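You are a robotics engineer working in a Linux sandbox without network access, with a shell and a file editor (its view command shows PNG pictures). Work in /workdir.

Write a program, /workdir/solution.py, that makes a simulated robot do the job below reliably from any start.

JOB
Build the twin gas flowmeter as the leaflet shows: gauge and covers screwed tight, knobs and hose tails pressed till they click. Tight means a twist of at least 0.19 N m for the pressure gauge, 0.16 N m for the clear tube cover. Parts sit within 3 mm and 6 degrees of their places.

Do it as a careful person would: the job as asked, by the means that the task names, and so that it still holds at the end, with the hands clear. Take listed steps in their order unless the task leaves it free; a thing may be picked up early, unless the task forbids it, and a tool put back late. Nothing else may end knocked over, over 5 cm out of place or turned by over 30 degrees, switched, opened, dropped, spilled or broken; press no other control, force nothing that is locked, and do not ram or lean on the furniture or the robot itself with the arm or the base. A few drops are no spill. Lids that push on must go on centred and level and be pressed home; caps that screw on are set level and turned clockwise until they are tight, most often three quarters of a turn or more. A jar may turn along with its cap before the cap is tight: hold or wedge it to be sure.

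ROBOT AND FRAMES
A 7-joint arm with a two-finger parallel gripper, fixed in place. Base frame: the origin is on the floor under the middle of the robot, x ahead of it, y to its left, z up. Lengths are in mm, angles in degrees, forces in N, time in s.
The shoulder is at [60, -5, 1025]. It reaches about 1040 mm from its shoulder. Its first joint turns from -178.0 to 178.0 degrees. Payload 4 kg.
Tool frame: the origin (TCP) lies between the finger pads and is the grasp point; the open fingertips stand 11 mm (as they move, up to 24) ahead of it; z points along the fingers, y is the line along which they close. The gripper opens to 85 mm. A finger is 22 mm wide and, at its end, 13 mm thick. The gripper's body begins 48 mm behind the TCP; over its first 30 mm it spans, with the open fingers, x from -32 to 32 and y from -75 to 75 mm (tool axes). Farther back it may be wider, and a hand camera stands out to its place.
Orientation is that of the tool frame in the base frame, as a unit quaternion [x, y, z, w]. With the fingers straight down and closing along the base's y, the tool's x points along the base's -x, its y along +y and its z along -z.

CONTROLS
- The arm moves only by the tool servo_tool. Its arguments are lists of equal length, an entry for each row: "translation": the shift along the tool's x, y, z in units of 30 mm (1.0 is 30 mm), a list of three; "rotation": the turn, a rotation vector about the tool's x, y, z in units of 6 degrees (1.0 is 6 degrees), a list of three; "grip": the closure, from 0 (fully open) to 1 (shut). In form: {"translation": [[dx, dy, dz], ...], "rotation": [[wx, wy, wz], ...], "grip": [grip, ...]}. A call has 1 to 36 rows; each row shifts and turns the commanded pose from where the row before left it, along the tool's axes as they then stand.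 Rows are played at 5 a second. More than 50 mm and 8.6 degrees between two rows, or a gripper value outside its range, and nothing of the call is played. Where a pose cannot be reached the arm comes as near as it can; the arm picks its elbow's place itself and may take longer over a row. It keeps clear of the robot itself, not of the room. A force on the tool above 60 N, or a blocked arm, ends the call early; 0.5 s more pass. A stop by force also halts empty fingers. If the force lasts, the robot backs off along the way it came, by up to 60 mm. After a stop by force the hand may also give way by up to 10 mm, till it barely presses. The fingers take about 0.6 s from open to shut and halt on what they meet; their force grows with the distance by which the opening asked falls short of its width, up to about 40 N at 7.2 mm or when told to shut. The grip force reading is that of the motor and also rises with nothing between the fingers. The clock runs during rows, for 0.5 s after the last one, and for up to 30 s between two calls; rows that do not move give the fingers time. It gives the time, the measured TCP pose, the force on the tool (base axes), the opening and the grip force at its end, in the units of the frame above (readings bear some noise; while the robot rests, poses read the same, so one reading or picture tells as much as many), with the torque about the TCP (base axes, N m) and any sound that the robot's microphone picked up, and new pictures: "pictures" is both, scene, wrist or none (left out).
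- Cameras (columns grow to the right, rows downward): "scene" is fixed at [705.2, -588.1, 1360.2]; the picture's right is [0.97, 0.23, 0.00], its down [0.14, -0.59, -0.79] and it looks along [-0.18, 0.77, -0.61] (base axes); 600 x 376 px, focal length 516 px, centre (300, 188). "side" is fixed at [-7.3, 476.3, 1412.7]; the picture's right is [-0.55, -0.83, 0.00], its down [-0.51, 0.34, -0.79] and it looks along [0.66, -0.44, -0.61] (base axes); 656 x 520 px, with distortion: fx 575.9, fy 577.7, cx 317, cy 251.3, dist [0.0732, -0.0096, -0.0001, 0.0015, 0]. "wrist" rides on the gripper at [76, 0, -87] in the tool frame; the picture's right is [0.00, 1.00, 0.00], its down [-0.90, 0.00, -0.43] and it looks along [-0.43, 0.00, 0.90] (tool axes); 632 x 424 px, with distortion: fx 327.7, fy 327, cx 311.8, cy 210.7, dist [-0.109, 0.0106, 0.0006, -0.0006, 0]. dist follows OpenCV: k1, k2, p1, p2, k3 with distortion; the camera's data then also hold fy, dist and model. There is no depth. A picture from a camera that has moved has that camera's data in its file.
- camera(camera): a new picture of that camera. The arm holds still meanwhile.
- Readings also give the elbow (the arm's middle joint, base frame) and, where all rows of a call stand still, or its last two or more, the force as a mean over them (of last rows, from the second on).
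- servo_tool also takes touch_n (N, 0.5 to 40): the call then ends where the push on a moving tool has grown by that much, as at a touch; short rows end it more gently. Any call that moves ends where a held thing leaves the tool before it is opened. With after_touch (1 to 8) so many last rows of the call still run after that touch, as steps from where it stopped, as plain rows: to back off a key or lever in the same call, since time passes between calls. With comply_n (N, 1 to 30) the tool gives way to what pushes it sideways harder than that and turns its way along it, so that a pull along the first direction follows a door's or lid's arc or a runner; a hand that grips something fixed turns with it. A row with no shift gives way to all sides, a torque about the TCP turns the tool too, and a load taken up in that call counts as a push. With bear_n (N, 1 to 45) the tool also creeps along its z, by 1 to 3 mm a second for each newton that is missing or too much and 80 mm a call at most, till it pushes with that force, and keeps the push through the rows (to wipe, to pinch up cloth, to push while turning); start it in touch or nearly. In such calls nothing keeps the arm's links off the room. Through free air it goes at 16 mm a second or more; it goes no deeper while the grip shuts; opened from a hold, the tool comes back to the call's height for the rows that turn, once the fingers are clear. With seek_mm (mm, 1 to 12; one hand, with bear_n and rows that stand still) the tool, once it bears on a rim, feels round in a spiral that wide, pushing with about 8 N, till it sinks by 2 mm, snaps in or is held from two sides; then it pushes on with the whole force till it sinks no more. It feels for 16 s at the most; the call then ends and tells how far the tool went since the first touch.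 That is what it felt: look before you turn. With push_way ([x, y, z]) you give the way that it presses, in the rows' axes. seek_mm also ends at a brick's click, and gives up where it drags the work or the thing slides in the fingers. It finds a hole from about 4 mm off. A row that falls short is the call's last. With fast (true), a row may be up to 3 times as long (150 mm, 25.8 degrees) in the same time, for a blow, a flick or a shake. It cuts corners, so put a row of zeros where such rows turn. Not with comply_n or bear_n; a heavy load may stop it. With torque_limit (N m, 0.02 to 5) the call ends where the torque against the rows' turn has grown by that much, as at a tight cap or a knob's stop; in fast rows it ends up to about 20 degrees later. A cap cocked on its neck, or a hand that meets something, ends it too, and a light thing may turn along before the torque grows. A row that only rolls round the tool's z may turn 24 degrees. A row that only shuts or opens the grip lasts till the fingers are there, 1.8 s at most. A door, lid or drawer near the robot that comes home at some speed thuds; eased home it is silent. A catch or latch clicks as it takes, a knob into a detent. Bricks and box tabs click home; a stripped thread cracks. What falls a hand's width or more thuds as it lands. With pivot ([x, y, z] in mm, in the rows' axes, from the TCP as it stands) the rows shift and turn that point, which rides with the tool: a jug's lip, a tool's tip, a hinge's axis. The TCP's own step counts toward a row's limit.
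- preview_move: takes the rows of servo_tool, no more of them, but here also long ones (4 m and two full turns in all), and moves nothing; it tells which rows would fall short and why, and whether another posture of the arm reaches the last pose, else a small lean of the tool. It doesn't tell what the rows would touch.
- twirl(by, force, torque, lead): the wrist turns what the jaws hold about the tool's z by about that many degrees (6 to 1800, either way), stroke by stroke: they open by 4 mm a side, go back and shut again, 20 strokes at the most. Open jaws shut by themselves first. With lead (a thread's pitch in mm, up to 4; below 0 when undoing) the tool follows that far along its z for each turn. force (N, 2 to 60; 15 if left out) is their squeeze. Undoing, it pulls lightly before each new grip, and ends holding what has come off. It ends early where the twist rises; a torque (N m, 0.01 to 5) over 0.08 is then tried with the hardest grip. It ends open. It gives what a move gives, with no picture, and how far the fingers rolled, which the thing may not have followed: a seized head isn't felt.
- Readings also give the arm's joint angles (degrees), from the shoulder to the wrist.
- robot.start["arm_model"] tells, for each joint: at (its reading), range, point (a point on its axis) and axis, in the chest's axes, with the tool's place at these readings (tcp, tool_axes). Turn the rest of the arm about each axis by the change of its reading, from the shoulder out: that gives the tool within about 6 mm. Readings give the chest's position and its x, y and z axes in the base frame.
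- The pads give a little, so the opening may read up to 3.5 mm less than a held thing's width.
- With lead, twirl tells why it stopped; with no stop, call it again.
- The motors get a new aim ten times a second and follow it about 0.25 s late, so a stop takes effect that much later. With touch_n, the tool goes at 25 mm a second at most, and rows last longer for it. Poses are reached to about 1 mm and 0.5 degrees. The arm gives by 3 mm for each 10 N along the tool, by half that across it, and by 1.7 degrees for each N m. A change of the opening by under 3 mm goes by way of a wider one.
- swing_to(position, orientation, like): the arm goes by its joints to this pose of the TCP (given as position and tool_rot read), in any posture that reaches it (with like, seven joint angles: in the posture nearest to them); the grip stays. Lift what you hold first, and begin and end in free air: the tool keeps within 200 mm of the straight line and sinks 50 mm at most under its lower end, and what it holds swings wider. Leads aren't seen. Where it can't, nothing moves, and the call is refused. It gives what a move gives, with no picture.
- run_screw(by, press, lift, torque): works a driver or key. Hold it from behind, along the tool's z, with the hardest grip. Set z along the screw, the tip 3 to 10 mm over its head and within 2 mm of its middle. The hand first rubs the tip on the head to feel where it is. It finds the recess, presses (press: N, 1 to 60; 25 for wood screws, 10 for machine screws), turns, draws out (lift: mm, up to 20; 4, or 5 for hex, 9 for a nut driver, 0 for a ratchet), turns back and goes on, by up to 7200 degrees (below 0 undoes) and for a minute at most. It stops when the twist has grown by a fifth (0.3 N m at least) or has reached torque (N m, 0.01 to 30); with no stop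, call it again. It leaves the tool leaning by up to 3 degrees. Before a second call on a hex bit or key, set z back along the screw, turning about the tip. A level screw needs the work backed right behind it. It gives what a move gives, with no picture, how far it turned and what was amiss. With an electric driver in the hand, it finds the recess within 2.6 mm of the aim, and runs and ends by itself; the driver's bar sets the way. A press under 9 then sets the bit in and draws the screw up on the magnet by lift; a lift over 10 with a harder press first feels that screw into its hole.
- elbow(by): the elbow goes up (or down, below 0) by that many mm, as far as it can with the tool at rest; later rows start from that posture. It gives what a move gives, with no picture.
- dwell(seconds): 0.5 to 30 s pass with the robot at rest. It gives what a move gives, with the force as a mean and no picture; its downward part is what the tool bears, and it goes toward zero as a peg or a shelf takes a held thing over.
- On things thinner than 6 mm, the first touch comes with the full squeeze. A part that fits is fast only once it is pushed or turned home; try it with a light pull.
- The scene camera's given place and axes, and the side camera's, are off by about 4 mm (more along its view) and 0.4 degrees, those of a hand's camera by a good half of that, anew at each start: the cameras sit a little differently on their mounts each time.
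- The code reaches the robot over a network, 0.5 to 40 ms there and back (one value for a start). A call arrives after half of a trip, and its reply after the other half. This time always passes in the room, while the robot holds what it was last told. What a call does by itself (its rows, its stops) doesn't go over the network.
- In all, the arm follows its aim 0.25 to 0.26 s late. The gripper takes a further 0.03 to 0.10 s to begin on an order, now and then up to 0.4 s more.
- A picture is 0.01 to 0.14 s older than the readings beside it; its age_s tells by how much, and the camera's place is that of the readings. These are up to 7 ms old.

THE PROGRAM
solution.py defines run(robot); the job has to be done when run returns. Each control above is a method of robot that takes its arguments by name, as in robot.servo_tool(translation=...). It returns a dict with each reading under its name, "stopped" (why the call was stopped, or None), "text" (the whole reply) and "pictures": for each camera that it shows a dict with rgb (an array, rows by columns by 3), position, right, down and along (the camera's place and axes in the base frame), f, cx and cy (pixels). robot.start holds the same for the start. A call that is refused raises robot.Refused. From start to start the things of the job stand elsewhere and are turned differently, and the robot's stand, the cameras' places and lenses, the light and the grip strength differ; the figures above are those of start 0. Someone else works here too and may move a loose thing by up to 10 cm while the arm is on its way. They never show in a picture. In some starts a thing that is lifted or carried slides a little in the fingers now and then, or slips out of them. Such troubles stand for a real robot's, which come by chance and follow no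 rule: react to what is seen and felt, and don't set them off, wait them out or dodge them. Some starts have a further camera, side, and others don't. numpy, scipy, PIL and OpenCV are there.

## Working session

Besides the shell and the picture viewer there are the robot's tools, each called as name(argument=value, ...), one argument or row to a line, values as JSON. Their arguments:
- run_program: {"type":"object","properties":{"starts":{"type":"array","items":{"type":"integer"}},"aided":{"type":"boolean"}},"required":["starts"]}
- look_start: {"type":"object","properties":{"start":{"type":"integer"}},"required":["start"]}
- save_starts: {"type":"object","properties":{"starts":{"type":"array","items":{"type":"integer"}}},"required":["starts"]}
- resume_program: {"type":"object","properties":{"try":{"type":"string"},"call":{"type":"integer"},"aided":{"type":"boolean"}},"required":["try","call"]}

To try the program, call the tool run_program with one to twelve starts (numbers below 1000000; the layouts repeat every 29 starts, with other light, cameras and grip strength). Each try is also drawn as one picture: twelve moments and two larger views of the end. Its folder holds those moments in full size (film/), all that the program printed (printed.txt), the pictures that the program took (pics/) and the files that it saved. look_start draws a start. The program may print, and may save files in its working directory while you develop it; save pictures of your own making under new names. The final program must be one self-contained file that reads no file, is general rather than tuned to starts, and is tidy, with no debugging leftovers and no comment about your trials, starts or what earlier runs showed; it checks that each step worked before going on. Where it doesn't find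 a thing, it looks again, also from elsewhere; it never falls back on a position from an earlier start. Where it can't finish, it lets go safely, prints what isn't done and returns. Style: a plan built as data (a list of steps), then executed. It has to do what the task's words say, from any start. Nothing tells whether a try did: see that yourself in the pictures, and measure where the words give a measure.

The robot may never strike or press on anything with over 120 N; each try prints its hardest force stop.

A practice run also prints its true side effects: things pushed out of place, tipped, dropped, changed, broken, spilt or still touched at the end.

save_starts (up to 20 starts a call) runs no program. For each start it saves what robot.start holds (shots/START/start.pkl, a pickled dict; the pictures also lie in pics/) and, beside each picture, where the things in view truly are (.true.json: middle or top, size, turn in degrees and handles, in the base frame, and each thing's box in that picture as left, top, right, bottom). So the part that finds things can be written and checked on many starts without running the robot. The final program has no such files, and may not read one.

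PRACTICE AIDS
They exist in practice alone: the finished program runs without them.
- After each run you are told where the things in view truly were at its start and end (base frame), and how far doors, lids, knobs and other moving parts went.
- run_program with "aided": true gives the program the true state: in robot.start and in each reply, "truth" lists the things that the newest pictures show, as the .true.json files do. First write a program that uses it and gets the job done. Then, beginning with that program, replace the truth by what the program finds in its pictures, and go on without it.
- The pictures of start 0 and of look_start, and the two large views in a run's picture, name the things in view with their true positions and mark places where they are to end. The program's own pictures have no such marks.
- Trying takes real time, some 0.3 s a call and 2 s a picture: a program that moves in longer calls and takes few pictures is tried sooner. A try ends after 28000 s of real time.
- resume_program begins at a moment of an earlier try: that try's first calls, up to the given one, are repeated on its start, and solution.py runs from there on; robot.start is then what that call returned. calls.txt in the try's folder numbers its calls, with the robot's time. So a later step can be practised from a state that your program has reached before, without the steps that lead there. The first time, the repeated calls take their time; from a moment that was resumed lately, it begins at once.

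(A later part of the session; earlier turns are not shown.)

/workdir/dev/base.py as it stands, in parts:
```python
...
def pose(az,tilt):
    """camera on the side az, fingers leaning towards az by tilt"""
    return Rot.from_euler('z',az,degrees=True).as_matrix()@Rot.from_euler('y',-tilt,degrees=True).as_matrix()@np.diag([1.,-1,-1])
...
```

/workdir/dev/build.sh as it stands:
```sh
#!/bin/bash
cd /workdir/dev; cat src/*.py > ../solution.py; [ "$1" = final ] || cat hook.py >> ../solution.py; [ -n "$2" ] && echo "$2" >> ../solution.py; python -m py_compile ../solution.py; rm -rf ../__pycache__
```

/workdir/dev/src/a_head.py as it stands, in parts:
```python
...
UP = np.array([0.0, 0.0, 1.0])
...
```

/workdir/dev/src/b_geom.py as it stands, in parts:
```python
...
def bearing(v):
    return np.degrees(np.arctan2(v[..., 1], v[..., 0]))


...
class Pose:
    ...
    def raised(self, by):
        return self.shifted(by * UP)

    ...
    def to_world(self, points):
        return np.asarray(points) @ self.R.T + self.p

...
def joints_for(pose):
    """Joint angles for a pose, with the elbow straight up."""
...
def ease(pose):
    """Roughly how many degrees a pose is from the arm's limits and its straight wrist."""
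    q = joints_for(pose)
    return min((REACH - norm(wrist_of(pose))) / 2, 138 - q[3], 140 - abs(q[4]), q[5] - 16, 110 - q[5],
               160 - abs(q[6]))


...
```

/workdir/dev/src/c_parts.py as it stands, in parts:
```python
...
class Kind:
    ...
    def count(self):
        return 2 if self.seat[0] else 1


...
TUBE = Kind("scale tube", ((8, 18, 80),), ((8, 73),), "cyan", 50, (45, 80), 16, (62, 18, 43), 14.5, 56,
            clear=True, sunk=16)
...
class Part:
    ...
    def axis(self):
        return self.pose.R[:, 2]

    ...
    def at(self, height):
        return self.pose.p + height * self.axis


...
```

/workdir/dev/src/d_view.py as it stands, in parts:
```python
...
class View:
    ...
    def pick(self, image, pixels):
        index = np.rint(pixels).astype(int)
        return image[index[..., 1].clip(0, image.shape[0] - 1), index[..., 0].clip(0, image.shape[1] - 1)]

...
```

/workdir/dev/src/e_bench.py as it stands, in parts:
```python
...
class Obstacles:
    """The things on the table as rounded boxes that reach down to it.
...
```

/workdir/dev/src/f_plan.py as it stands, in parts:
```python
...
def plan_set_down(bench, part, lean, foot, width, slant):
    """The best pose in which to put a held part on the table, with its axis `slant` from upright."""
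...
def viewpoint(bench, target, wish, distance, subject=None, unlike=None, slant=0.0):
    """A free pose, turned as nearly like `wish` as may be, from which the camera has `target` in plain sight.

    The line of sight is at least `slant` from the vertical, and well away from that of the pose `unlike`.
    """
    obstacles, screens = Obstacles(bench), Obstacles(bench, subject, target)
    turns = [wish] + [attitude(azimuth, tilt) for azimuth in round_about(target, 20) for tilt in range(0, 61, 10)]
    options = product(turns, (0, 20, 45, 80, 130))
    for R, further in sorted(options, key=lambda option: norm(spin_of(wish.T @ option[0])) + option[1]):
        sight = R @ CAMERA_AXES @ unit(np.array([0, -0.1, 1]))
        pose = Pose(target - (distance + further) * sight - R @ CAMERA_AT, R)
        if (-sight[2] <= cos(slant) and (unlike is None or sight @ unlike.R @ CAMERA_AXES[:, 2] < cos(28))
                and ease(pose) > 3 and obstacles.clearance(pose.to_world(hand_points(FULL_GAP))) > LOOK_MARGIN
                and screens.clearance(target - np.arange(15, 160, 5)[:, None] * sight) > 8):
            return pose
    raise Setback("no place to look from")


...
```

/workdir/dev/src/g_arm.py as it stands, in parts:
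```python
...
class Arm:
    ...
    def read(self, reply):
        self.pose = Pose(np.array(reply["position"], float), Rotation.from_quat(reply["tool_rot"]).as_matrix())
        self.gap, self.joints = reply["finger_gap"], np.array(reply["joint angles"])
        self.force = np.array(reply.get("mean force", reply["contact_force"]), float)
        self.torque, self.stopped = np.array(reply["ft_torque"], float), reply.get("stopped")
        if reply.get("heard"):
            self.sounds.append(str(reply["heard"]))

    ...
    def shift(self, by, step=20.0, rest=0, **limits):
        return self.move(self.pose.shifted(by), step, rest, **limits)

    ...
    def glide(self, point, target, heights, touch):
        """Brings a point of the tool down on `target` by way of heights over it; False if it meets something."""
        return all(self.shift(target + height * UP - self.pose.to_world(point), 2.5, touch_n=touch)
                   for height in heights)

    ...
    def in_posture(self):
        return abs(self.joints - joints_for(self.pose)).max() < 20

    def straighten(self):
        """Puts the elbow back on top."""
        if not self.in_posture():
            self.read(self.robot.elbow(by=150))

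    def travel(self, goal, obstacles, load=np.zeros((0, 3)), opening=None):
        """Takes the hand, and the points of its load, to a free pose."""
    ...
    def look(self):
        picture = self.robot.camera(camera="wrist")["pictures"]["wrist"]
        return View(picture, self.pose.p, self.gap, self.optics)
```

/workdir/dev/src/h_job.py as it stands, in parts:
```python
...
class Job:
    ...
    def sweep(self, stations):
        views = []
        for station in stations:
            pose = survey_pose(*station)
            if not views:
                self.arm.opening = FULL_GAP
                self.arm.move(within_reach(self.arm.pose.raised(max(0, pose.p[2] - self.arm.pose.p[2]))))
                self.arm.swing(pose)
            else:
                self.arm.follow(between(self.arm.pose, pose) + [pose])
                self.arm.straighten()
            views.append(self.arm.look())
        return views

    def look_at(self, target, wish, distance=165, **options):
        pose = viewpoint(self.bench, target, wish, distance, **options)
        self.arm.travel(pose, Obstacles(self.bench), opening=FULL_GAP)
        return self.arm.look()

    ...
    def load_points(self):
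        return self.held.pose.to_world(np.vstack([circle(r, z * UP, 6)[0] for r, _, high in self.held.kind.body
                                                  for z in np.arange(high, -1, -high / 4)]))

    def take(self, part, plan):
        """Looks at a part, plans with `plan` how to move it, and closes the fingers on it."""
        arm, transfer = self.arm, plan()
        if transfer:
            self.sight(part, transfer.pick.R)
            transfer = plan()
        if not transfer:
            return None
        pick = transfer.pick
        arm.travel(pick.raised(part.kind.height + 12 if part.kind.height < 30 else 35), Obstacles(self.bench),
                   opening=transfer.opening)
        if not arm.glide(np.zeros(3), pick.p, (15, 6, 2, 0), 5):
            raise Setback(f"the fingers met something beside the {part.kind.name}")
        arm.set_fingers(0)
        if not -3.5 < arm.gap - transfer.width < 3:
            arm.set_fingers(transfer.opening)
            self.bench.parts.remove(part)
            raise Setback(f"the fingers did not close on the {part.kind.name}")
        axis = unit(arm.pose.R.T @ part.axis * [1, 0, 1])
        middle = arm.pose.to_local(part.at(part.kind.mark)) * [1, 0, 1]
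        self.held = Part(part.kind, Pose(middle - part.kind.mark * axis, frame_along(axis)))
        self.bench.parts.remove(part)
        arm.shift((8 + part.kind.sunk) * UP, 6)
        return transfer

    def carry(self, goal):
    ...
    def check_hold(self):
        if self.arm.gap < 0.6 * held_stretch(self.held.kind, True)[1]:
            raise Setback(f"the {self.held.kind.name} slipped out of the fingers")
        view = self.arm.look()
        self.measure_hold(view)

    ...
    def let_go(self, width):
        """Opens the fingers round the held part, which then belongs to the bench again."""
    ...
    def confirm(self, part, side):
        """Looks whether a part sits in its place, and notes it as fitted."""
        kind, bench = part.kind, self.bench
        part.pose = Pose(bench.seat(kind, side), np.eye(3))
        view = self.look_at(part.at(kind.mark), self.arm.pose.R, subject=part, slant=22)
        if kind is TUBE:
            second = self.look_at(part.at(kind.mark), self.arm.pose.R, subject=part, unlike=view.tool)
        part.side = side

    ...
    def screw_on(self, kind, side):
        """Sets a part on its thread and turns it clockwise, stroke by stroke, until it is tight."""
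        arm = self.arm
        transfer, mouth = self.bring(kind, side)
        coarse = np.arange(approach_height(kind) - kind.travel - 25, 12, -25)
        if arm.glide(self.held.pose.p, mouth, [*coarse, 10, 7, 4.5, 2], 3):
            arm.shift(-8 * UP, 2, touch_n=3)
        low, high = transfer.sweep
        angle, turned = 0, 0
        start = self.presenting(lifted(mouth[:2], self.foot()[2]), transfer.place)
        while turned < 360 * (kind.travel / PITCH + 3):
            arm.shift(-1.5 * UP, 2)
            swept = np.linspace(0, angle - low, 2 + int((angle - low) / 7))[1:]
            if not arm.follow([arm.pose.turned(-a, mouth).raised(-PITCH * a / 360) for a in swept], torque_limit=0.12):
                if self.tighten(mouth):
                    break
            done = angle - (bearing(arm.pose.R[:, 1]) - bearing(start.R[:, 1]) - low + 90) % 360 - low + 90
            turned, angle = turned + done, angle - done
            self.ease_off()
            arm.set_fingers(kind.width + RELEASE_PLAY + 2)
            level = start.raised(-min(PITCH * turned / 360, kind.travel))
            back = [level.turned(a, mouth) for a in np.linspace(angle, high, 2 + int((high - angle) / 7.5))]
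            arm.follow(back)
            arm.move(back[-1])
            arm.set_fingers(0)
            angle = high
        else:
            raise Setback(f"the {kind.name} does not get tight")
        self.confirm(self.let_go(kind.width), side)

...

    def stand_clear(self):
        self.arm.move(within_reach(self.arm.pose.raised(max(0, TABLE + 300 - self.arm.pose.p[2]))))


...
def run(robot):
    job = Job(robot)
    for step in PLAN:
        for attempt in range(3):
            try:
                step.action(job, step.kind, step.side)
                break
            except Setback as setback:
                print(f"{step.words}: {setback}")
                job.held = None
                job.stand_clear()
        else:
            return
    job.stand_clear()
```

```bash
cd /workdir; python - <<'E'
def sub(p,a,b):
    s=open(p).read(); assert s.count(a)==1,(p,a,s.count(a)); open(p,'w').write(s.replace(a,b))
g='dev/src/g_arm.py'
sub(g,'''        return abs(self.joints - joints_for(self.pose)).max() < 20
''','''        return abs(self.joints[2]) < 45 and self.joints[5] > 10 and abs(self.joints[6] - joints_for(self.pose)[6]) < 35
''')
sub(g,'''        if not self.in_posture():
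            self.read(self.robot.elbow(by=150))''','''        if abs(self.joints[2]) > 25:
            self.read(self.robot.elbow(by=150))''')
f='dev/src/f_plan.py'
sub(f,'for tilt in range(0, 61, 10)]\n    options','for tilt in range(-30, 61, 10)]\n    options')
sub(f,'and ease(pose) > 3 and obstacles','and ease(pose) > 3 and joints_for(pose)[5] > 28\n                and obstacles')
h='dev/src/h_job.py'
sub(h,'''            done = angle - (bearing(arm.pose.R[:, 1]) - bearing(start.R[:, 1]) - low + 90) % 360 - low + 90
            turned, angle = turned + done, angle - done
''','''            middle = (low + high) / 2
            reached = (bearing(arm.pose.R[:, 1]) - bearing(start.R[:, 1]) - middle + 180) % 360 - 180 + middle
            turned, angle = turned + angle - reached, reached
''')
sub(h,'subject=part, slant=22)','subject=part, slant=35)')
sub(h,'''        if kind is TUBE:
            second = self.look_at(part.at(kind.mark), self.arm.pose.R, subject=part, unlike=view.tool)
''','')
sub(h,'''        if not arm.glide(np.zeros(3), pick.p, (15, 6, 2, 0), 5):''','''        arm.look()
        if not arm.glide(np.zeros(3), pick.p, (15, 6, 2, 0), 5):''')
sub(h,'''        arm.shift((8 + part.kind.sunk) * UP, 6)
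''','''        arm.shift((8 + part.kind.sunk) * UP, 6)
        self.check_hold()
''')
sub(h,'''    def stand_clear(self):''','''    def recover(self):
        """Puts down whatever is still in the hand, and forgets where the loose parts were."""
        arm, held = self.arm, self.held
        if held and arm.gap > 0.6 * held.kind.width:
            lean = np.degrees(np.arctan2(held.axis[0], -held.axis[2]))
            part = Part(held.kind, Pose(arm.pose.to_world(held.pose.p), arm.pose.R @ held.pose.R))
            slant = 90 * round(np.degrees(np.arccos(part.axis[2])) / 90)
            place = plan_set_down(self.bench, part, lean, held.pose.p, arm.gap, slant)[1]
            if place:
                arm.travel(place.raised(20), Obstacles(self.bench), self.load_points())
                arm.glide(np.zeros(3), place.p, (5, -8), 2)
            self.let_go(arm.gap + 6)
        self.held = None
        self.stand_clear()
        self.bench.parts = [part for part in self.bench.parts if part.side]

    def stand_clear(self):''')
sub(h,'''                job.held = None
                job.stand_clear()
        else:''','''                job.recover()
        else:''')
E
dev/build.sh
```

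```text
(no output)
```

run_program(
  starts=[4,5,7,9,18,25],
  aided=true,
)

```text
start 4: the program ran to its end; ended at 1239 s after 773 calls; force stops 0; side effects: none; picture: runs/013_start4/film.png
truly, at the start (base frame, mm): gas block middle [656.0, 30.0, 768.0], turned -30.0 degrees; rubber seal cup middle [455.0, 479.0, 769.0], turned -21.0 degrees; scale tube middle [516.0, 448.0, 784.0], turned -45.0 degrees; red float middle [513.0, 132.0, 749.0], turned -46.0 degrees; white tube stopper middle [366.0, 224.0, 750.0], turned 133.0 degrees; rubber seal cup middle [450.0, 250.0, 769.0], turned -121.0 degrees; scale tube middle [561.0, 403.0, 784.0], turned -45.0 degrees; red float middle [532.0, 200.0, 749.0], turned -19.0 degrees; white tube stopper middle [418.0, 202.0, 750.0], turned -38.0 degrees; pressure gauge middle [407.0, 293.0, 776.0], turned -45.0 degrees; clear tube cover middle [475.0, 332.0, 811.0], turned -6.0 degrees; green valve knob middle [342.0, 394.0, 769.0], turned 53.0 degrees; brass hose tail middle [466.0, 116.0, 760.0], turned 102.0 degrees; clear tube cover middle [572.0, 347.0, 811.0], turned 26.0 degrees; green valve knob middle [441.0, 424.0, 769.0], turned -108.0 degrees; brass hose tail middle [495.0, 574.0, 760.0], turned 160.0 degrees
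truly, at the end (base frame, mm): gas block middle [657.0, 30.0, 768.0], turned -30.0 degrees; rubber seal cup middle [717.0, 11.0, 788.0], turned -70.0 degrees; scale tube middle [609.0, 73.0, 823.0], turned -82.0 degrees; red float middle [609.0, 72.0, 812.0], turned -26.0 degrees; white tube stopper middle [609.0, 73.0, 865.0], turned 104.0 degrees; rubber seal cup middle [609.0, 73.0, 788.0], turned -144.0 degrees; scale tube middle [716.0, 11.0, 823.0], turned -112.0 degrees; red float middle [716.0, 10.0, 812.0], turned -5.0 degrees; white tube stopper middle [717.0, 10.0, 865.0], turned -101.0 degrees; pressure gauge middle [663.0, 42.0, 803.0], turned -75.0 degrees; clear tube cover middle [610.0, 73.0, 831.0], turned -31.0 degrees; green valve knob middle [619.0, 15.0, 794.0], turned 0.0 degrees; brass hose tail middle [580.0, 38.0, 802.0], turned 90.0 degrees; clear tube cover middle [717.0, 10.0, 831.0], turned 0.0 degrees; green valve knob middle [662.0, -10.0, 794.0], turned -130.0 degrees; brass hose tail middle [701.0, -33.0, 802.0], turned 104.0 degrees
press the right valve knob till it clicks: the fingers did not close on the valve knob

start 5: the program ran to its end; ended at 1076 s after 657 calls; force stops 0; side effects: none; picture: runs/013_start5/film.png
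truly, at the start (base frame, mm): gas block middle [708.0, 44.0, 768.0], turned 3.0 degrees; rubber seal cup middle [521.0, 376.0, 769.0], turned 14.0 degrees; scale tube middle [551.0, 342.0, 784.0], turned -45.0 degrees; red float middle [335.0, 180.0, 749.0], turned 167.0 degrees; white tube stopper middle [458.0, 58.0, 750.0], turned 104.0 degrees; rubber seal cup middle [351.0, 264.0, 769.0], turned -174.0 degrees; scale tube middle [597.0, 297.0, 784.0], turned -45.0 degrees; red float middle [458.0, 109.0, 749.0], turned 44.0 degrees; white tube stopper middle [430.0, 64.0, 750.0], turned -18.0 degrees; pressure gauge middle [442.0, 187.0, 776.0], turned -45.0 degrees; clear tube cover middle [457.0, 356.0, 811.0], turned -153.0 degrees; green valve knob middle [434.0, 269.0, 769.0], turned -166.0 degrees; brass hose tail middle [388.0, 117.0, 760.0], turned 88.0 degrees; clear tube cover middle [558.0, 187.0, 811.0], turned 147.0 degrees; green valve knob middle [522.0, 129.0, 769.0], turned 81.0 degrees; brass hose tail middle [298.0, 296.0, 760.0], turned -48.0 degrees
truly, at the end (base frame, mm): gas block middle [708.0, 44.0, 768.0], turned 3.0 degrees; rubber seal cup middle [769.0, 61.0, 789.0], turned -142.0 degrees; scale tube middle [645.0, 53.0, 823.0], turned -74.0 degrees; red float middle [335.0, 180.0, 749.0], turned 167.0 degrees; white tube stopper middle [458.0, 58.0, 750.0], turned 104.0 degrees; rubber seal cup middle [645.0, 53.0, 789.0], turned 153.0 degrees; scale tube middle [769.0, 62.0, 823.0], turned -70.0 degrees; red float middle [458.0, 109.0, 749.0], turned 44.0 degrees; white tube stopper middle [437.0, 93.0, 750.0], turned -19.0 degrees; pressure gauge middle [707.0, 57.0, 803.0], turned -62.0 degrees; clear tube cover middle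 [457.0, 356.0, 811.0], turned -153.0 degrees; green valve knob middle [735.0, 14.0, 794.0], turned 130.0 degrees; brass hose tail middle [640.0, 8.0, 802.0], turned 72.0 degrees; clear tube cover middle [558.0, 187.0, 811.0], turned 147.0 degrees; green valve knob middle [685.0, 11.0, 794.0], turned 54.0 degrees; brass hose tail middle [780.0, 16.0, 801.0], turned 21.0 degrees
find the block and the parts: the block does not match its pictures
drop the left float into its tube: the float cannot be reached
drop the left float into its tube: the float cannot be reached
drop the left float into its tube: the float cannot be reached

start 7: the program ran to its end; ended at 1761 s after 1050 calls; force stops 0; side effects: none; picture: runs/013_start7/film.png
truly, at the start (base frame, mm): gas block middle [827.0, 148.0, 768.0], turned 16.0 degrees; rubber seal cup middle [631.0, 390.0, 769.0], turned -57.0 degrees; scale tube middle [551.0, 484.0, 784.0], turned -45.0 degrees; red float middle [429.0, 542.0, 749.0], turned 126.0 degrees; white tube stopper middle [525.0, 592.0, 750.0], turned -48.0 degrees; rubber seal cup middle [509.0, 260.0, 769.0], turned -79.0 degrees; scale tube middle [597.0, 439.0, 784.0], turned -45.0 degrees; red float middle [610.0, 270.0, 749.0], turned 103.0 degrees; white tube stopper middle [373.0, 260.0, 750.0], turned 66.0 degrees; pressure gauge middle [442.0, 329.0, 776.0], turned -45.0 degrees; clear tube cover middle [420.0, 436.0, 811.0], turned 17.0 degrees; green valve knob middle [479.0, 540.0, 769.0], turned -58.0 degrees; brass hose tail middle [444.0, 198.0, 760.0], turned 73.0 degrees; clear tube cover middle [514.0, 394.0, 811.0], turned 178.0 degrees; green valve knob middle [564.0, 345.0, 769.0], turned 64.0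 degrees; brass hose tail middle [340.0, 477.0, 760.0], turned -140.0 degrees
truly, at the end (base frame, mm): gas block middle [826.0, 148.0, 768.0], turned 16.0 degrees; rubber seal cup middle [882.0, 178.0, 789.0], turned -122.0 degrees; scale tube middle [763.0, 143.0, 823.0], turned -78.0 degrees; red float middle [762.0, 143.0, 812.0], turned 33.0 degrees; white tube stopper middle [525.0, 592.0, 750.0], turned -48.0 degrees; rubber seal cup middle [763.0, 143.0, 789.0], turned -157.0 degrees; scale tube middle [882.0, 177.0, 823.0], turned -147.0 degrees; red float middle [628.0, 204.0, 745.0], turned 140.0 degrees; white tube stopper middle [373.0, 260.0, 750.0], turned 66.0 degrees; pressure gauge middle [823.0, 161.0, 803.0], turned -157.0 degrees; clear tube cover middle [420.0, 436.0, 811.0], turned 17.0 degrees; green valve knob middle [859.0, 124.0, 794.0], turned -85.0 degrees; brass hose tail middle [768.0, 98.0, 802.0], turned -36.0 degrees; clear tube cover middle [514.0, 394.0, 811.0], turned 178.0 degrees; green valve knob middle [811.0, 110.0, 794.0], turned 23.0 degrees; brass hose tail middle [902.0, 137.0, 802.0], turned -145.0 degrees
drop the left float into its tube: the float is no longer where it was
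drop the right float into its tube: the float cannot be brought to the block
drop the right float into its tube: the float cannot be brought to the block
drop the right float into its tube: the float cannot be brought to the block

start 9: the program ran to its end; ended at 689 s after 367 calls; force stops 0; side effects: none; picture: runs/013_start9/film.png
truly, at the start (base frame, mm): gas block middle [808.0, 169.0, 768.0], turned -116.0 degrees; rubber seal cup middle [558.0, 289.0, 769.0], turned 126.0 degrees; scale tube middle [599.0, 445.0, 784.0], turned -47.0 degrees; red float middle [711.0, 314.0, 749.0], turned -8.0 degrees; white tube stopper middle [763.0, 388.0, 750.0], turned -73.0 degrees; rubber seal cup middle [556.0, 376.0, 769.0], turned 154.0 degrees; scale tube middle [642.0, 398.0, 784.0], turned -47.0 degrees; red float middle [321.0, 300.0, 749.0], turned -123.0 degrees; white tube stopper middle [512.0, 160.0, 750.0], turned -11.0 degrees; pressure gauge middle [483.0, 295.0, 776.0], turned -47.0 degrees; clear tube cover middle [514.0, 442.0, 811.0], turned -154.0 degrees; green valve knob middle [406.0, 369.0, 769.0], turned -47.0 degrees; brass hose tail middle [330.0, 434.0, 760.0], turned -101.0 degrees; clear tube cover middle [611.0, 337.0, 811.0], turned 23.0 degrees; green valve knob middle [551.0, 212.0, 769.0], turned -47.0 degrees; brass hose tail middle [697.0, 58.0, 760.0], turned -6.0 degrees
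truly, at the end (base frame, mm): gas block middle [808.0, 169.0, 768.0], turned -116.0 degrees; rubber seal cup middle [558.0, 289.0, 769.0], turned 126.0 degrees; scale tube middle [599.0, 445.0, 784.0], turned -47.0 degrees; red float middle [711.0, 314.0, 749.0], turned -8.0 degrees; white tube stopper middle [763.0, 388.0, 750.0], turned -73.0 degrees; rubber seal cup middle [556.0, 376.0, 769.0], turned 154.0 degrees; scale tube middle [642.0, 398.0, 784.0], turned -47.0 degrees; red float middle [321.0, 300.0, 749.0], turned -123.0 degrees; white tube stopper middle [512.0, 160.0, 750.0], turned -11.0 degrees; pressure gauge middle [440.0, 219.0, 761.0], turned -50.0 degrees; clear tube cover middle [514.0, 442.0, 811.0], turned -154.0 degrees; green valve knob middle [406.0, 369.0, 769.0], turned -47.0 degrees; brass hose tail middle [330.0, 434.0, 760.0], turned -101.0 degrees; clear tube cover middle [611.0, 337.0, 811.0], turned 23.0 degrees; green valve knob middle [551.0, 212.0, 769.0], turned -47.0 degrees; brass hose tail middle [697.0, 58.0, 760.0], turned -6.0 degrees
screw the pressure gauge tight: the move was cut short (stopped in row 6: the held thing left the tool; the commanded pose is now the measured one)
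screw the pressure gauge tight: no loose pressure gauge is in sight
screw the pressure gauge tight: no loose pressure gauge is in sight

start 18: the program ran to its end; ended at 884 s after 472 calls; force stops 0; side effects: none; picture: runs/013_start18/film.png
truly, at the start (base frame, mm): gas block middle [746.0, 115.0, 768.0], turned 8.0 degrees; rubber seal cup middle [612.0, 365.0, 769.0], turned -37.0 degrees; scale tube middle [622.0, 413.0, 784.0], turned -45.0 degrees; red float middle [390.0, 289.0, 749.0], turned 166.0 degrees; white tube stopper middle [475.0, 447.0, 750.0], turned 150.0 degrees; rubber seal cup middle [626.0, 260.0, 769.0], turned 95.0 degrees; scale tube middle [667.0, 368.0, 784.0], turned -45.0 degrees; red float middle [409.0, 273.0, 749.0], turned -49.0 degrees; white tube stopper middle [378.0, 248.0, 750.0], turned 31.0 degrees; pressure gauge middle [513.0, 258.0, 776.0], turned -45.0 degrees; clear tube cover middle [560.0, 327.0, 811.0], turned 26.0 degrees; green valve knob middle [588.0, 195.0, 769.0], turned 173.0 degrees; brass hose tail middle [635.0, 514.0, 760.0], turned -174.0 degrees; clear tube cover middle [713.0, 318.0, 811.0], turned -45.0 degrees; green valve knob middle [640.0, 335.0, 769.0], turned 63.0 degrees; brass hose tail middle [517.0, 498.0, 760.0], turned -66.0 degrees
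truly, at the end (base frame, mm): gas block middle [746.0, 115.0, 768.0], turned 8.0 degrees; rubber seal cup middle [612.0, 365.0, 769.0], turned -37.0 degrees; scale tube middle [622.0, 413.0, 784.0], turned -45.0 degrees; red float middle [390.0, 289.0, 749.0], turned 166.0 degrees; white tube stopper middle [475.0, 447.0, 750.0], turned 150.0 degrees; rubber seal cup middle [626.0, 260.0, 769.0], turned 95.0 degrees; scale tube middle [667.0, 368.0, 784.0], turned -45.0 degrees; red float middle [409.0, 273.0, 749.0], turned -49.0 degrees; white tube stopper middle [378.0, 248.0, 750.0], turned 31.0 degrees; pressure gauge middle [744.0, 128.0, 803.0], turned -61.0 degrees; clear tube cover middle [560.0, 327.0, 811.0], turned 26.0 degrees; green valve knob middle [726.0, 80.0, 794.0], turned -170.0 degrees; brass hose tail middle [719.0, 480.0, 747.0], turned -124.0 degrees; clear tube cover middle [713.0, 318.0, 811.0], turned -45.0 degrees; green valve knob middle [775.0, 87.0, 794.0], turned 39.0 degrees; brass hose tail middle [681.0, 74.0, 802.0], turned -107.0 degrees
find the block and the parts: the arm finds no way (it found no way there; nothing moved)
press the right hose tail till it clicks: the move was cut short (stopped in row 7: the held thing left the tool; the commanded pose is now the measured one)
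press the right hose tail till it clicks: no loose hose tail is in sight
press the right hose tail till it clicks: the hose tail cannot be reached

start 25: the program ran to its end; ended at 1729 s after 1053 calls; force stops 0; side effects: none; picture: runs/013_start25/film.png
truly, at the start (base frame, mm): gas block middle [892.0, 50.0, 768.0], turned 170.0 degrees; rubber seal cup middle [516.0, 283.0, 769.0], turned 136.0 degrees; scale tube middle [622.0, 334.0, 784.0], turned -48.0 degrees; red float middle [515.0, 446.0, 749.0], turned 142.0 degrees; white tube stopper middle [776.0, 297.0, 750.0], turned -171.0 degrees; rubber seal cup middle [679.0, 204.0, 769.0], turned -129.0 degrees; scale tube middle [664.0, 286.0, 784.0], turned -48.0 degrees; red float middle [457.0, 371.0, 749.0], turned 62.0 degrees; white tube stopper middle [709.0, -27.0, 750.0], turned -51.0 degrees; pressure gauge middle [504.0, 185.0, 776.0], turned -48.0 degrees; clear tube cover middle [574.0, 382.0, 811.0], turned -48.0 degrees; green valve knob middle [632.0, 226.0, 769.0], turned -116.0 degrees; brass hose tail middle [435.0, 395.0, 760.0], turned 6.0 degrees; clear tube cover middle [570.0, 296.0, 811.0], turned 52.0 degrees; green valve knob middle [595.0, 145.0, 769.0], turned -103.0 degrees; brass hose tail middle [430.0, 147.0, 760.0], turned -6.0 degrees
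truly, at the end (base frame, mm): gas block middle [892.0, 50.0, 768.0], turned 170.0 degrees; rubber seal cup middle [829.0, 47.0, 788.0], turned 169.0 degrees; scale tube middle [829.0, 47.0, 823.0], turned -105.0 degrees; red float middle [952.0, 27.0, 812.0], turned 155.0 degrees; white tube stopper middle [952.0, 27.0, 865.0], turned -147.0 degrees; rubber seal cup middle [951.0, 27.0, 788.0], turned 168.0 degrees; scale tube middle [951.0, 27.0, 823.0], turned -116.0 degrees; red float middle [830.0, 48.0, 812.0], turned -46.0 degrees; white tube stopper middle [830.0, 48.0, 865.0], turned -1.0 degrees; pressure gauge middle [890.0, 37.0, 803.0], turned -1.0 degrees; clear tube cover middle [951.0, 26.0, 831.0], turned -22.0 degrees; green valve knob middle [922.0, 77.0, 794.0], turned -177.0 degrees; brass hose tail middle [967.0, 69.0, 802.0], turned 68.0 degrees; clear tube cover middle [829.0, 47.0, 831.0], turned -25.0 degrees; green valve knob middle [873.0, 85.0, 794.0], turned 127.0 degrees; brass hose tail middle [829.0, 93.0, 802.0], turned 69.0 degrees
seat the left seal cup: the move was cut short (stopped in row 5: the held thing left the tool; the commanded pose is now the measured one)
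```

```bash
cd /workdir; cat > dev/lg <<'E'
#!/bin/bash
# lg RUN [grep pattern]
sed 's/stopped in row/STOP/; s/: the force.*//; s/: the torque.*/ TQ/; s/  */ /g; s/\. servo //; s/\[ /[/g; s/ \]/]/g; s/ => None//; s/ (0s)//; s/\[\. \. \. \. \. \.\]//; s/ax\[-\?0\. -\?0\. 1\.\] //g' /workdir/runs/$1/log.txt | grep -E "${2:-.}" | cut -c1-${3:-170}
E
chmod +x dev/lg; for s in 4 9 18 25; do echo == $s; dev/lg 013_start$s 'check_hold|SETBACK|left the|screw_on|push_in|drop_in' 120| sed 's/check_hold err//' | awk '{printf "%s | ", $0} /push_in|screw_on|drop_in/{print ""}' | cut -c1-330; done
```

```text
== 4
 127 #67  [-0.2 -0.2 -0.1] tilt 0 |  134 #72  [-1. -0.3 -0.1] tilt 0 |  269 #132 screw_on pressure gauge 1 (5s) | 
 285 #146  [0.1 0.5 0.2] tilt 0 |  294 #151  [0.3 -0.7 -0.4] tilt 0 |  312 #167 push_in valve knob -1 (1s) | 
 329 #180 take SETBACK the fingers did not close on the valve knob |  329 #180 bring SETBACK the fingers did not close on the valve knob |  329 #180 push_in SETBACK the fingers did not close on the valve knob | 
 398 #228  [0.9 0.5 -0.3] tilt 0 |  406 #232  [0.1 0.3 -0.2] tilt 0 |  423 #248 push_in valve knob 1 (9s) | 
 437 #261  [-0.2 0.2 0.3] tilt 0 |  440 #265  [-0.6 -0.6 0.2] tilt 0 |  453 #276 push_in hose tail -1 (1s) | 
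 472 #291  [-0.1 0.2 -0.2] tilt 1 |  479 #294  [0.1 0.3 -0.] tilt 0 |  498 #307 push_in hose tail 1 (2s) | 
 516 #321  [0.5 -0. 0.] tilt 0 |  520 #324  [0.1 0.3 0.4] tilt 0 |  533 #335 push_in seal cup -1 (1s) | 
 551 #351  [0.6 0.7 0.3] tilt 0 |  561 #356  [0.8 -0.5 -0.1] tilt 0 |  576 #368 push_in seal cup 1 (1s) | 
 594 #382  [0.3 0.4 0.2] tilt 0 |  602 #387  [0. 0.7 0.2] tilt 0 |  615 #398 push_in scale tube -1 (1s) | 
 632 #412  [-0.2 -0.8 -0.2] tilt 0 |  640 #416  [-0.6 -0.4 0.2] tilt 0 |  661 #429 push_in scale tube 1 (1s) | 
 680 #443  [1. 0.2 -0.5] tilt 0 |  684 #447  [1.1 0.5 0.2] tilt 0 |  694 #457 drop_in float -1 (1s) | 
 710 #471  [-0.2 -0.3 0.] tilt 0 |  715 #475  [0.4 0.4 -0.9] tilt 0 |  734 #487 drop_in float 1 (2s) | 
 753 #501  [0.2 0.8 -0.3] tilt 1 |  758 #505  [0.3 -0.4 -0.2] tilt 0 |  770 #516 push_in stopper -1 (1s) | 
 785 #529  [-0.3 -0.2 -0.1] tilt 90 |  790 #534  [0.1 0.5 0.1] tilt 90 |  823 #560  [0.6 0.7 -0.4] tilt 90 |  836 #565  [-0.1 -0.2 -0.8] tilt 1 |  866 #589  [0.2 -0.1 -0.8] tilt 1 |  872 #594  [0.2 -0.4 -0.6] tilt 1 |  893 #607 push_in stopper 1 (5s) | 
 914 #621  [-0.4 -1. 0.4] tilt 0 |  919 #625  [-1.1 -0.1 -0.7] tilt 0 |  1064 #688 screw_on tube cover -1 (4s) | 
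 1081 #701  [-0.6 -0.7 -0.3] tilt 0 |  1086 #704  [-0.4 0.3 -0.3] tilt 1 |  1237 #772 screw_on tube cover 1 (5s) | 
== 9
 272 #140  [-0.2 -0.2 -0.2] tilt 1 |  275 #141 foot [483.4 294.8 876.6] az-40 F [-0.6, 0.3, 0.9] Tz 0.0 gap 0.0 q [12 15 56 -92] STOP 6: the held thing left  |  275 #141 bring SETBACK the move was cut short (STOP 6: the held thing left the tool; the commanded pose is now the meas |  275 #141 screw_on SETBACK the move was cut sho
 476 #252 bring SETBACK no loose pressure gauge is in sight |  476 #252 screw_on SETBACK no loose pressure gauge is in sight | 
 685 #366 bring SETBACK no loose pressure gauge is in sight |  685 #366 screw_on SETBACK no loose pressure gauge is in sight | 
== 18
 63 #33 views_of_block SETBACK the arm finds no way (it found no way there; nothing moved) |  63 #33 survey SETBACK the arm finds no way (it found no way there; nothing moved) |  278 #133  [-0.4 -0.2 -0.2] tilt 0 |  284 #138  [-0.2 -0.2 -0.1] tilt 1 |  416 #193 screw_on pressure gauge 1 (5s) | 
 433 #206  [-0.1 -0.7 -0.3] tilt 0 |  437 #210  [-0.1 0.2 0.1] tilt 0 |  464 #234 push_in valve knob -1 (1s) | 
 486 #248  [0.2 -0.4 -0.4] tilt 0 |  492 #252  [0.4 0. 0.2] tilt 0 |  511 #265 push_in valve knob 1 (7s) | 
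 534 #282  [0.2 -0.5 -0.4] tilt 0 |  540 #286  [-0. -0.5 -0.7] tilt 0 |  554 #297 push_in hose tail -1 (1s) | 
 572 #312  [-0.2 -0.3 0.6] tilt 1 |  576 #314 foot [713.8 406.1 832.] az32 F [1.8, -2.3, 0.2] Tz 0.07 gap 0.3 q [-11 12 56 -4] STOP 7: the held thing left t |  576 #314 bring SETBACK the move was cut short (STOP 7: the held thing left the tool; the commanded pose is now the meas |  576 #314 push_in SETBACK the move was cut short
 714 #388 bring SETBACK no loose hose tail is in sight |  714 #388 push_in SETBACK no loose hose tail is in sight | 
 879 #470 turn_over SETBACK the hose tail cannot be reached |  879 #470 bring SETBACK the hose tail cannot be reached |  879 #470 push_in SETBACK the hose tail cannot be reached | 
== 25
 184 #90  [-0.2 -0.3 -0.1] tilt 0 |  192 #95  [-0.2 -0.2 4.5] tilt 1 |  420 #225 screw_on pressure gauge 1 (4s) | 
 434 #238  [0.3 0.4 -0.1] tilt 0 |  441 #243  [-0.4 0. -0.3] tilt 0 |  474 #271 push_in valve knob -1 (2s) | 
 491 #285  [0.4 -0.2 -0.4] tilt 0 |  504 #290  [-0. -0. -0.6] tilt 1 |  521 #303 push_in valve knob 1 (4s) | 
 541 #317  [-0.2 0. 0.1] tilt 0 |  555 #323  [0.2 0. 0.4] tilt 0 |  607 #355 push_in hose tail -1 (3s) | 
 635 #372  [0.3 0.2 0.2] tilt 0 |  642 #376  [0.5 0.2 -0.1] tilt 0 |  674 #401 push_in hose tail 1 (2s) | 
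 687 #414  [-0.7 -2. -0.8] tilt 0 |  690 #415 foot [679.3 204.5 864.8] az78 F [0.5, -0.8, -0.2] Tz 0.0 gap 0.2 q [3 -44 59 99] STOP 5: the held thing left t |  690 #415 bring SETBACK the move was cut short (STOP 5: the held thing left the tool; the commanded pose is now the meas |  690 #415 push_in SETBACK the move was cut short
 769 #468  [-0.1 -0.1 0.] tilt 0 |  778 #474  [-0.7 0.2 -0.5] tilt 1 |  814 #504 push_in seal cup -1 (9s) | 
 840 #521  [0.1 0. 0.3] tilt 0 |  848 #525  [0.1 -0. 0.1] tilt 0 |  870 #538 push_in seal cup 1 (2s) | 
 885 #551  [-0.8 -0.4 -0.] tilt 0 |  894 #556  [-1.3 -0.1 -0.4] tilt 0 |  930 #581 push_in scale tube -1 (2s) | 
 957 #597  [0.2 0.7 -0.1] tilt 0 |  964 #602  [0. -0.4 0.4] tilt 0 |  985 #615 push_in scale tube 1 (6s) | 
 1003 #629  [-0.9 0.1 -0.6] tilt 0 |  1015 #635  [-0.2 0.1 -0.6] tilt 0 |  1032 #646 drop_in float -1 (2s) | 
 1052 #662  [-0.4 0.7 -0.4] tilt 1 |  1063 #668  [0.7 0.3 -0.7] tilt 1 |  1081 #680 drop_in float 1 (2s) | 
 1095 #693  [-1.3 0.1 -0.9] tilt 1 |  1103 #698  [-0.8 0.3 -1.3] tilt 1 |  1122 #711 push_in stopper -1 (2s) | 
 1140 #726  [-0.5 0.1 0.] tilt 0 |  1148 #731  [-0.1 0.4 -0.3] tilt 0 |  1187 #747 push_in stopper 1 (2s) | 
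 1204 #760  [0.8 -0.2 -0.7] tilt 0 |  1213 #765  [1.4 -0.2 -0.] tilt 0 |  1481 #932 screw_on tube cover -1 (3s) | 
 1510 #947  [0.5 0.9 -0.7] tilt 1 |  1518 #952  [0.4 -0.9 0.2] tilt 1 |  1727 #1052 screw_on tube cover 1 (6s) | 
```

```bash
cd /workdir; for s in 5 7; do echo == $s; dev/lg 013_start$s 'check_hold|SETBACK|left the|screw_on|push_in|drop_in' 100| sed 's/check_hold err//' | awk '{printf "%s | ", $0} /push_in|screw_on|drop_in/{print ""}' | cut -c1-230; done; dev/lg 013_start4 | awk '{n=substr($2,2)+0} n>=168 && n<=182'; dev/lg 013_start7 'float' 200 | head -30
```

```text
== 5
 73 #41 calibrate SETBACK the block does not match its pictures |  73 #41 survey SETBACK the block does not match its pictures |  314 #176  [-0.2 -0.2 -0.] tilt 1 |  320 #180  [-0.4 -0.5 -0.8] tilt 1 |  458 #241 screw_on pressure 
 474 #255  [0.1 0.2 -0.4] tilt 0 |  480 #259  [-0.2 -0.4 -0.9] tilt 0 |  506 #283 push_in valve knob -1 (2s) | 
 521 #297  [0.9 0.3 -0.3] tilt 0 |  529 #302  [0.9 -0.8 0.3] tilt 0 |  543 #313 push_in valve knob 1 (1s) | 
 562 #328  [0.1 0.5 -0.3] tilt 1 |  566 #332  [0.6 -0. -0.7] tilt 1 |  580 #343 push_in hose tail -1 (3s) | 
 600 #358  [-0.2 -0.2 -0.2] tilt 0 |  609 #363  [-0.1 -0.1 -0.3] tilt 0 |  630 #376 push_in hose tail 1 (2s) | 
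 649 #391  [0.2 0. -0.2] tilt 0 |  656 #396  [0.5 0.5 -0.5] tilt 0 |  670 #408 push_in seal cup -1 (2s) | 
 691 #424  [-0. 0.5 -0.2] tilt 0 |  700 #429  [0.7 -0.3 -0.6] tilt 0 |  718 #441 push_in seal cup 1 (2s) | 
 736 #456  [0.2 0.5 0.4] tilt 0 |  743 #461  [0.6 0.4 0.1] tilt 0 |  757 #472 push_in scale tube -1 (1s) | 
 772 #485  [0.4 0.5 -0.1] tilt 0 |  776 #488  [0.4 0.4 -0.9] tilt 1 |  797 #501 push_in scale tube 1 (1s) | 
 797 #501 turn_over SETBACK the float cannot be reached |  797 #501 bring SETBACK the float cannot be reached |  797 #501 drop_in SETBACK the float cannot be reached | 
 936 #581 turn_over SETBACK the float cannot be reached |  936 #581 bring SETBACK the float cannot be reached |  936 #581 drop_in SETBACK the float cannot be reached | 
 1062 #656 turn_over SETBACK the float cannot be reached |  1062 #656 bring SETBACK the float cannot be reached |  1062 #656 drop_in SETBACK the float cannot be reached | 
== 7
 162 #82  [0.3 -0.2 -0.9] tilt 0 |  173 #87  [-0.4 0.6 -1.] tilt 0 |  350 #179 screw_on pressure gauge 1 (5s) | 
 375 #195  [-0.4 -0.1 0.5] tilt 0 |  382 #200  [-0.1 -0.2 0.] tilt 1 |  413 #226 push_in valve knob -1 (2s) | 
 437 #242  [-0.1 0.4 -0.3] tilt 0 |  445 #246  [0. 0.3 -1.1] tilt 0 |  486 #263 push_in valve knob 1 (2s) | 
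 522 #281  [-0.5 -0.2 0.2] tilt 0 |  531 #286  [-0.2 -0.2 0.2] tilt 0 |  552 #299 push_in hose tail -1 (3s) | 
 580 #316  [-0.1 -0.4 -0.3] tilt 0 |  591 #321  [-0.8 0.2 -0.5] tilt 0 |  629 #338 push_in hose tail 1 (2s) | 
 653 #354  [0.4 0.4 0.3] tilt 0 |  657 #357  [0.4 0.3 0.5] tilt 0 |  681 #371 push_in seal cup -1 (2s) | 
 707 #387  [0.1 0.1 -0.4] tilt 0 |  713 #391  [0.3 -0.1 -0.2] tilt 0 |  754 #411 push_in seal cup 1 (2s) | 
 775 #426  [0.1 0.1 -0.4] tilt 0 |  782 #431  [-0.6 0.8 0.1] tilt 0 |  805 #445 push_in scale tube -1 (1s) | 
 824 #460  [-0.3 -0.1 0.2] tilt 0 |  832 #465  [-0.2 -0.2 -0.] tilt 0 |  853 #479 push_in scale tube 1 (2s) | 
 860 #483 sight SETBACK the float is no longer where it was |  860 #483 take SETBACK the float is no longer where it was |  860 #483 bring SETBACK the float is no longer where it was |  860 #483 drop_in SETBACK the float is no lon
 948 #535  [-0.3 0.7 0.1] tilt 0 |  955 #539  [0. -0.2 0.4] tilt 0 |  973 #551 drop_in float -1 (11s) | 
 995 #565  [0.4 0.3 0.3] tilt 90 |  998 #568  [0.6 0.7 0.6] tilt 90 |  1038 #593  [-0.1 0.2 -0.1] tilt 92 |  1042 #596  [0.4 -0.2 -0.5] tilt 92 |  1086 #621  [0.1 -0.6 -0.1] tilt 91 |  1090 #624  [0. 0.7 0.3] tilt 92 |  1131 #649 
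 1278 #742  [0.9 0.1 -0.8] tilt 90 |  1283 #746  [0.4 0.8 -0.7] tilt 90 |  1321 #771  [0.8 0.7 -0.5] tilt 91 |  1323 #774  [0.7 0.9 -0.8] tilt 91 |  1359 #799  [0.3 0.6 -0.4] tilt 89 |  1361 #802  [0.3 1.1 -0.4] tilt 89 |  1403 #8
 1566 #922  [0.2 0.5 -0.] tilt 90 |  1568 #925  [0.4 1. 0.2] tilt 89 |  1606 #950  [0.1 0.8 -0.3] tilt 89 |  1608 #953  [0.8 0.8 -0.4] tilt 89 |  1651 #979  [0.4 0.3 -0.6] tilt 88 |  1655 #982  [0.7 0.2 -0.3] tilt 88 |  1692 #1007
 318 #171 sight <valve knob [441.7 424.8 760.] err [0.7 0.8 0.] tilt 0> ..
 318 #171 plan_fitting <valve knob [441.7 424.8 760.] err [0.7 0.8 0.] tilt 0> 1 => T(P[441.7 424.8 786.8] az48 t0 -> P[662.3 -10. 811.8] az59 t0 open 35 sweep [0 0])
 329 #180 take SETBACK the fingers did not close on the valve knob
 329 #180 bring SETBACK the fingers did not close on the valve knob
 329 #180 push_in SETBACK the fingers did not close on the valve knob
 332 #181 stand_clear
 332 #181 recover
 133 #66 part <float [608.3 270.6 740.] err [-1.7 0.6 -0.1] tilt 0>
 133 #66 part <float [428.5 542.1 740.] err [-0.5 0.1 -0.1] tilt 0>
 853 #479 plan_fitting <float [608.3 270.6 740.] err [32.3 82.6 3.9] tilt 90> -1 => T(P[610.1 270. 773.2] az-19 t10 -> P[764.9 143.7 888.7] az12 t10 open 23 sweep [0 0]) (1s)
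 860 #483 sight SETBACK the float is no longer where it was
 860 #483 take SETBACK the float is no longer where it was
 860 #483 bring SETBACK the float is no longer where it was
 860 #483 drop_in SETBACK the float is no longer where it was
 895 #505 add_parts  [[[0. 0. 1.]]] => [<stopper [373.1 260.3 740.] err [0.1 0.3 -0.2] tilt 0> <stopper [524. 591.3 740.] err [-1. -0.7 -0.2] tilt 90> <float [577.2 190.3 740.] err [1.2 2.3 3.9] tilt 
 928 #520 plan_fitting <float [428.7 542.2 740.] err [-0.3 0.2 -0.1] tilt 0> -1 => T(P[427.9 543.8 773.2] az116 t10 -> P[764.9 143.7 888.7] az12 t10 open 23 sweep [0 0])
 938 #525 sight <float [429. 543. 740.] err [-0. 1. -0.1] tilt 0> ..
 938 #525 plan_fitting <float [429. 543. 740.] err [-0. 1. -0.1] tilt 0> -1 => T(P[428.2 544.6 773.2] az116 t10 -> P[764.9 143.7 888.7] az12 t10 open 23 sweep [0 0]) (1s)
 948 #535 take <float [429. 543. 740.] err [-1. -0. -8.1] tilt 0> => T(P[428.2 544.6 773.2] az116 t10 -> P[764.9 143.7 888.7] az12 t10 open 23 sweep [0 0]) (1s)
 955 #539 bring float -1 => [T(P[428.2 544.6 773.2] az116 t10 -> P[764.9 143.7 888.7] az12 t10 open 23 sweep [0 0]) [763.1 143.38 863.]] (11s)
 962 #546 let_go 10 => <float [763.2 143.3 856.9] err [0.2 -1.7 -20.2] tilt 0>
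 973 #551 confirm <float [763.1 143.4 803.] err [1.1 0.4 -0.1] tilt 0> -1
 973 #551 drop_in float -1 (11s)
 973 #551 plan_turning <float [578.8 196.4 744.8] ax[-0.39 -0.92 0.] err [-0.7 0.2 -0.2] tilt 90> [0]
 973 #551 take <float [578.8 196.4 744.8] ax[-0.39 -0.92 0.] err [-0.7 0.2 -0.2] tilt 90>
 973 #551 plan_turning <float [578.8 196.4 744.8] ax[-0.39 -0.92 0.] err [-0.7 0.2 -0.2] tilt 90> [90 -90] => T(P[575.3 188.2 766.8] az67 t0 -> P[628. 203.9 766.9] az50 t0 open 22.8 sweep [0 0]) (1s)
 985 #555 sight <float [579.3 196.6 744.8] ax[-0.37 -0.93 0.] err [-0. 0.3 -0.2] tilt 90> ..
 985 #555 plan_turning <float [579.3 196.6 744.8] ax[-0.37 -0.93 0.] err [-0. 0.3 -0.2] tilt 90> [90 -90] => T(P[576. 188.3 766.8] az68 t0 -> P[627.9 203.9 766.9] az50 t0 open 22.8 sweep [0 0]) (1s)
 995 #565 take <float [579.3 196.6 744.8] ax[-0.37 -0.93 0.] err [1. -0.7 -8.2] tilt 90> => T(P[576. 188.3 766.8] az68 t0 -> P[627.9 203.9 766.9] az50 t0 open 22.8 sweep [0 0]) (3s)
 1004 #572 let_go 15.8 => <float [633.7 210.8 744.7] ax[-0.65 -0.76 0.] err [-0.1 1.1 -20.3] tilt 90>
 1017 #579 study <float [621.6 197.4 744.8] ax[0.65 0.76 0.] err [-0.6 0.2 -0.2] tilt 90> => True (1s)
 1017 #579 turn_over <float [579.3 196.6 744.8] ax[-0.37 -0.93 0.] err [-52. -15.7 -0.2] tilt 90> => <float [621.6 197.4 744.8] ax[0.65 0.76 0.] err [-0.6 0.2 -0.2] tilt 90> (3s)
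 1017 #579 plan_turning <float [621.6 197.4 744.8] ax[0.65 0.76 0.] err [-0.6 0.2 -0.2] tilt 90> [0]
 1017 #579 take <float [621.6 197.4 744.8] ax[0.65 0.76 0.] err [-0.6 0.2 -0.2] tilt 90>
 1017 #579 plan_turning <float [621.6 197.4 744.8] ax[0.65 0.76 0.] err [-0.6 0.2 -0.2] tilt 90> [90 -90] => T(P[627.4 204.2 766.8] az49 t0 -> P[628. 204.1 766.9] az80 t-0 open 22.8 sweep [0 0]) (1s)
 1028 #583 sight <float [621.4 196.8 744.8] ax[0.63 0.78 0.] err [-1. -0.3 -0.2] tilt 90> ..
 1028 #583 plan_turning <float [621.4 196.8 744.8] ax[0.63 0.78 0.] err [-1. -0.3 -0.2] tilt 90> [90 -90] => T(P[627. 203.7 766.8] az51 t0 -> P[628. 204. 766.9] az-40 t-0 open 22.8 sweep [0 0]) (1s)
```

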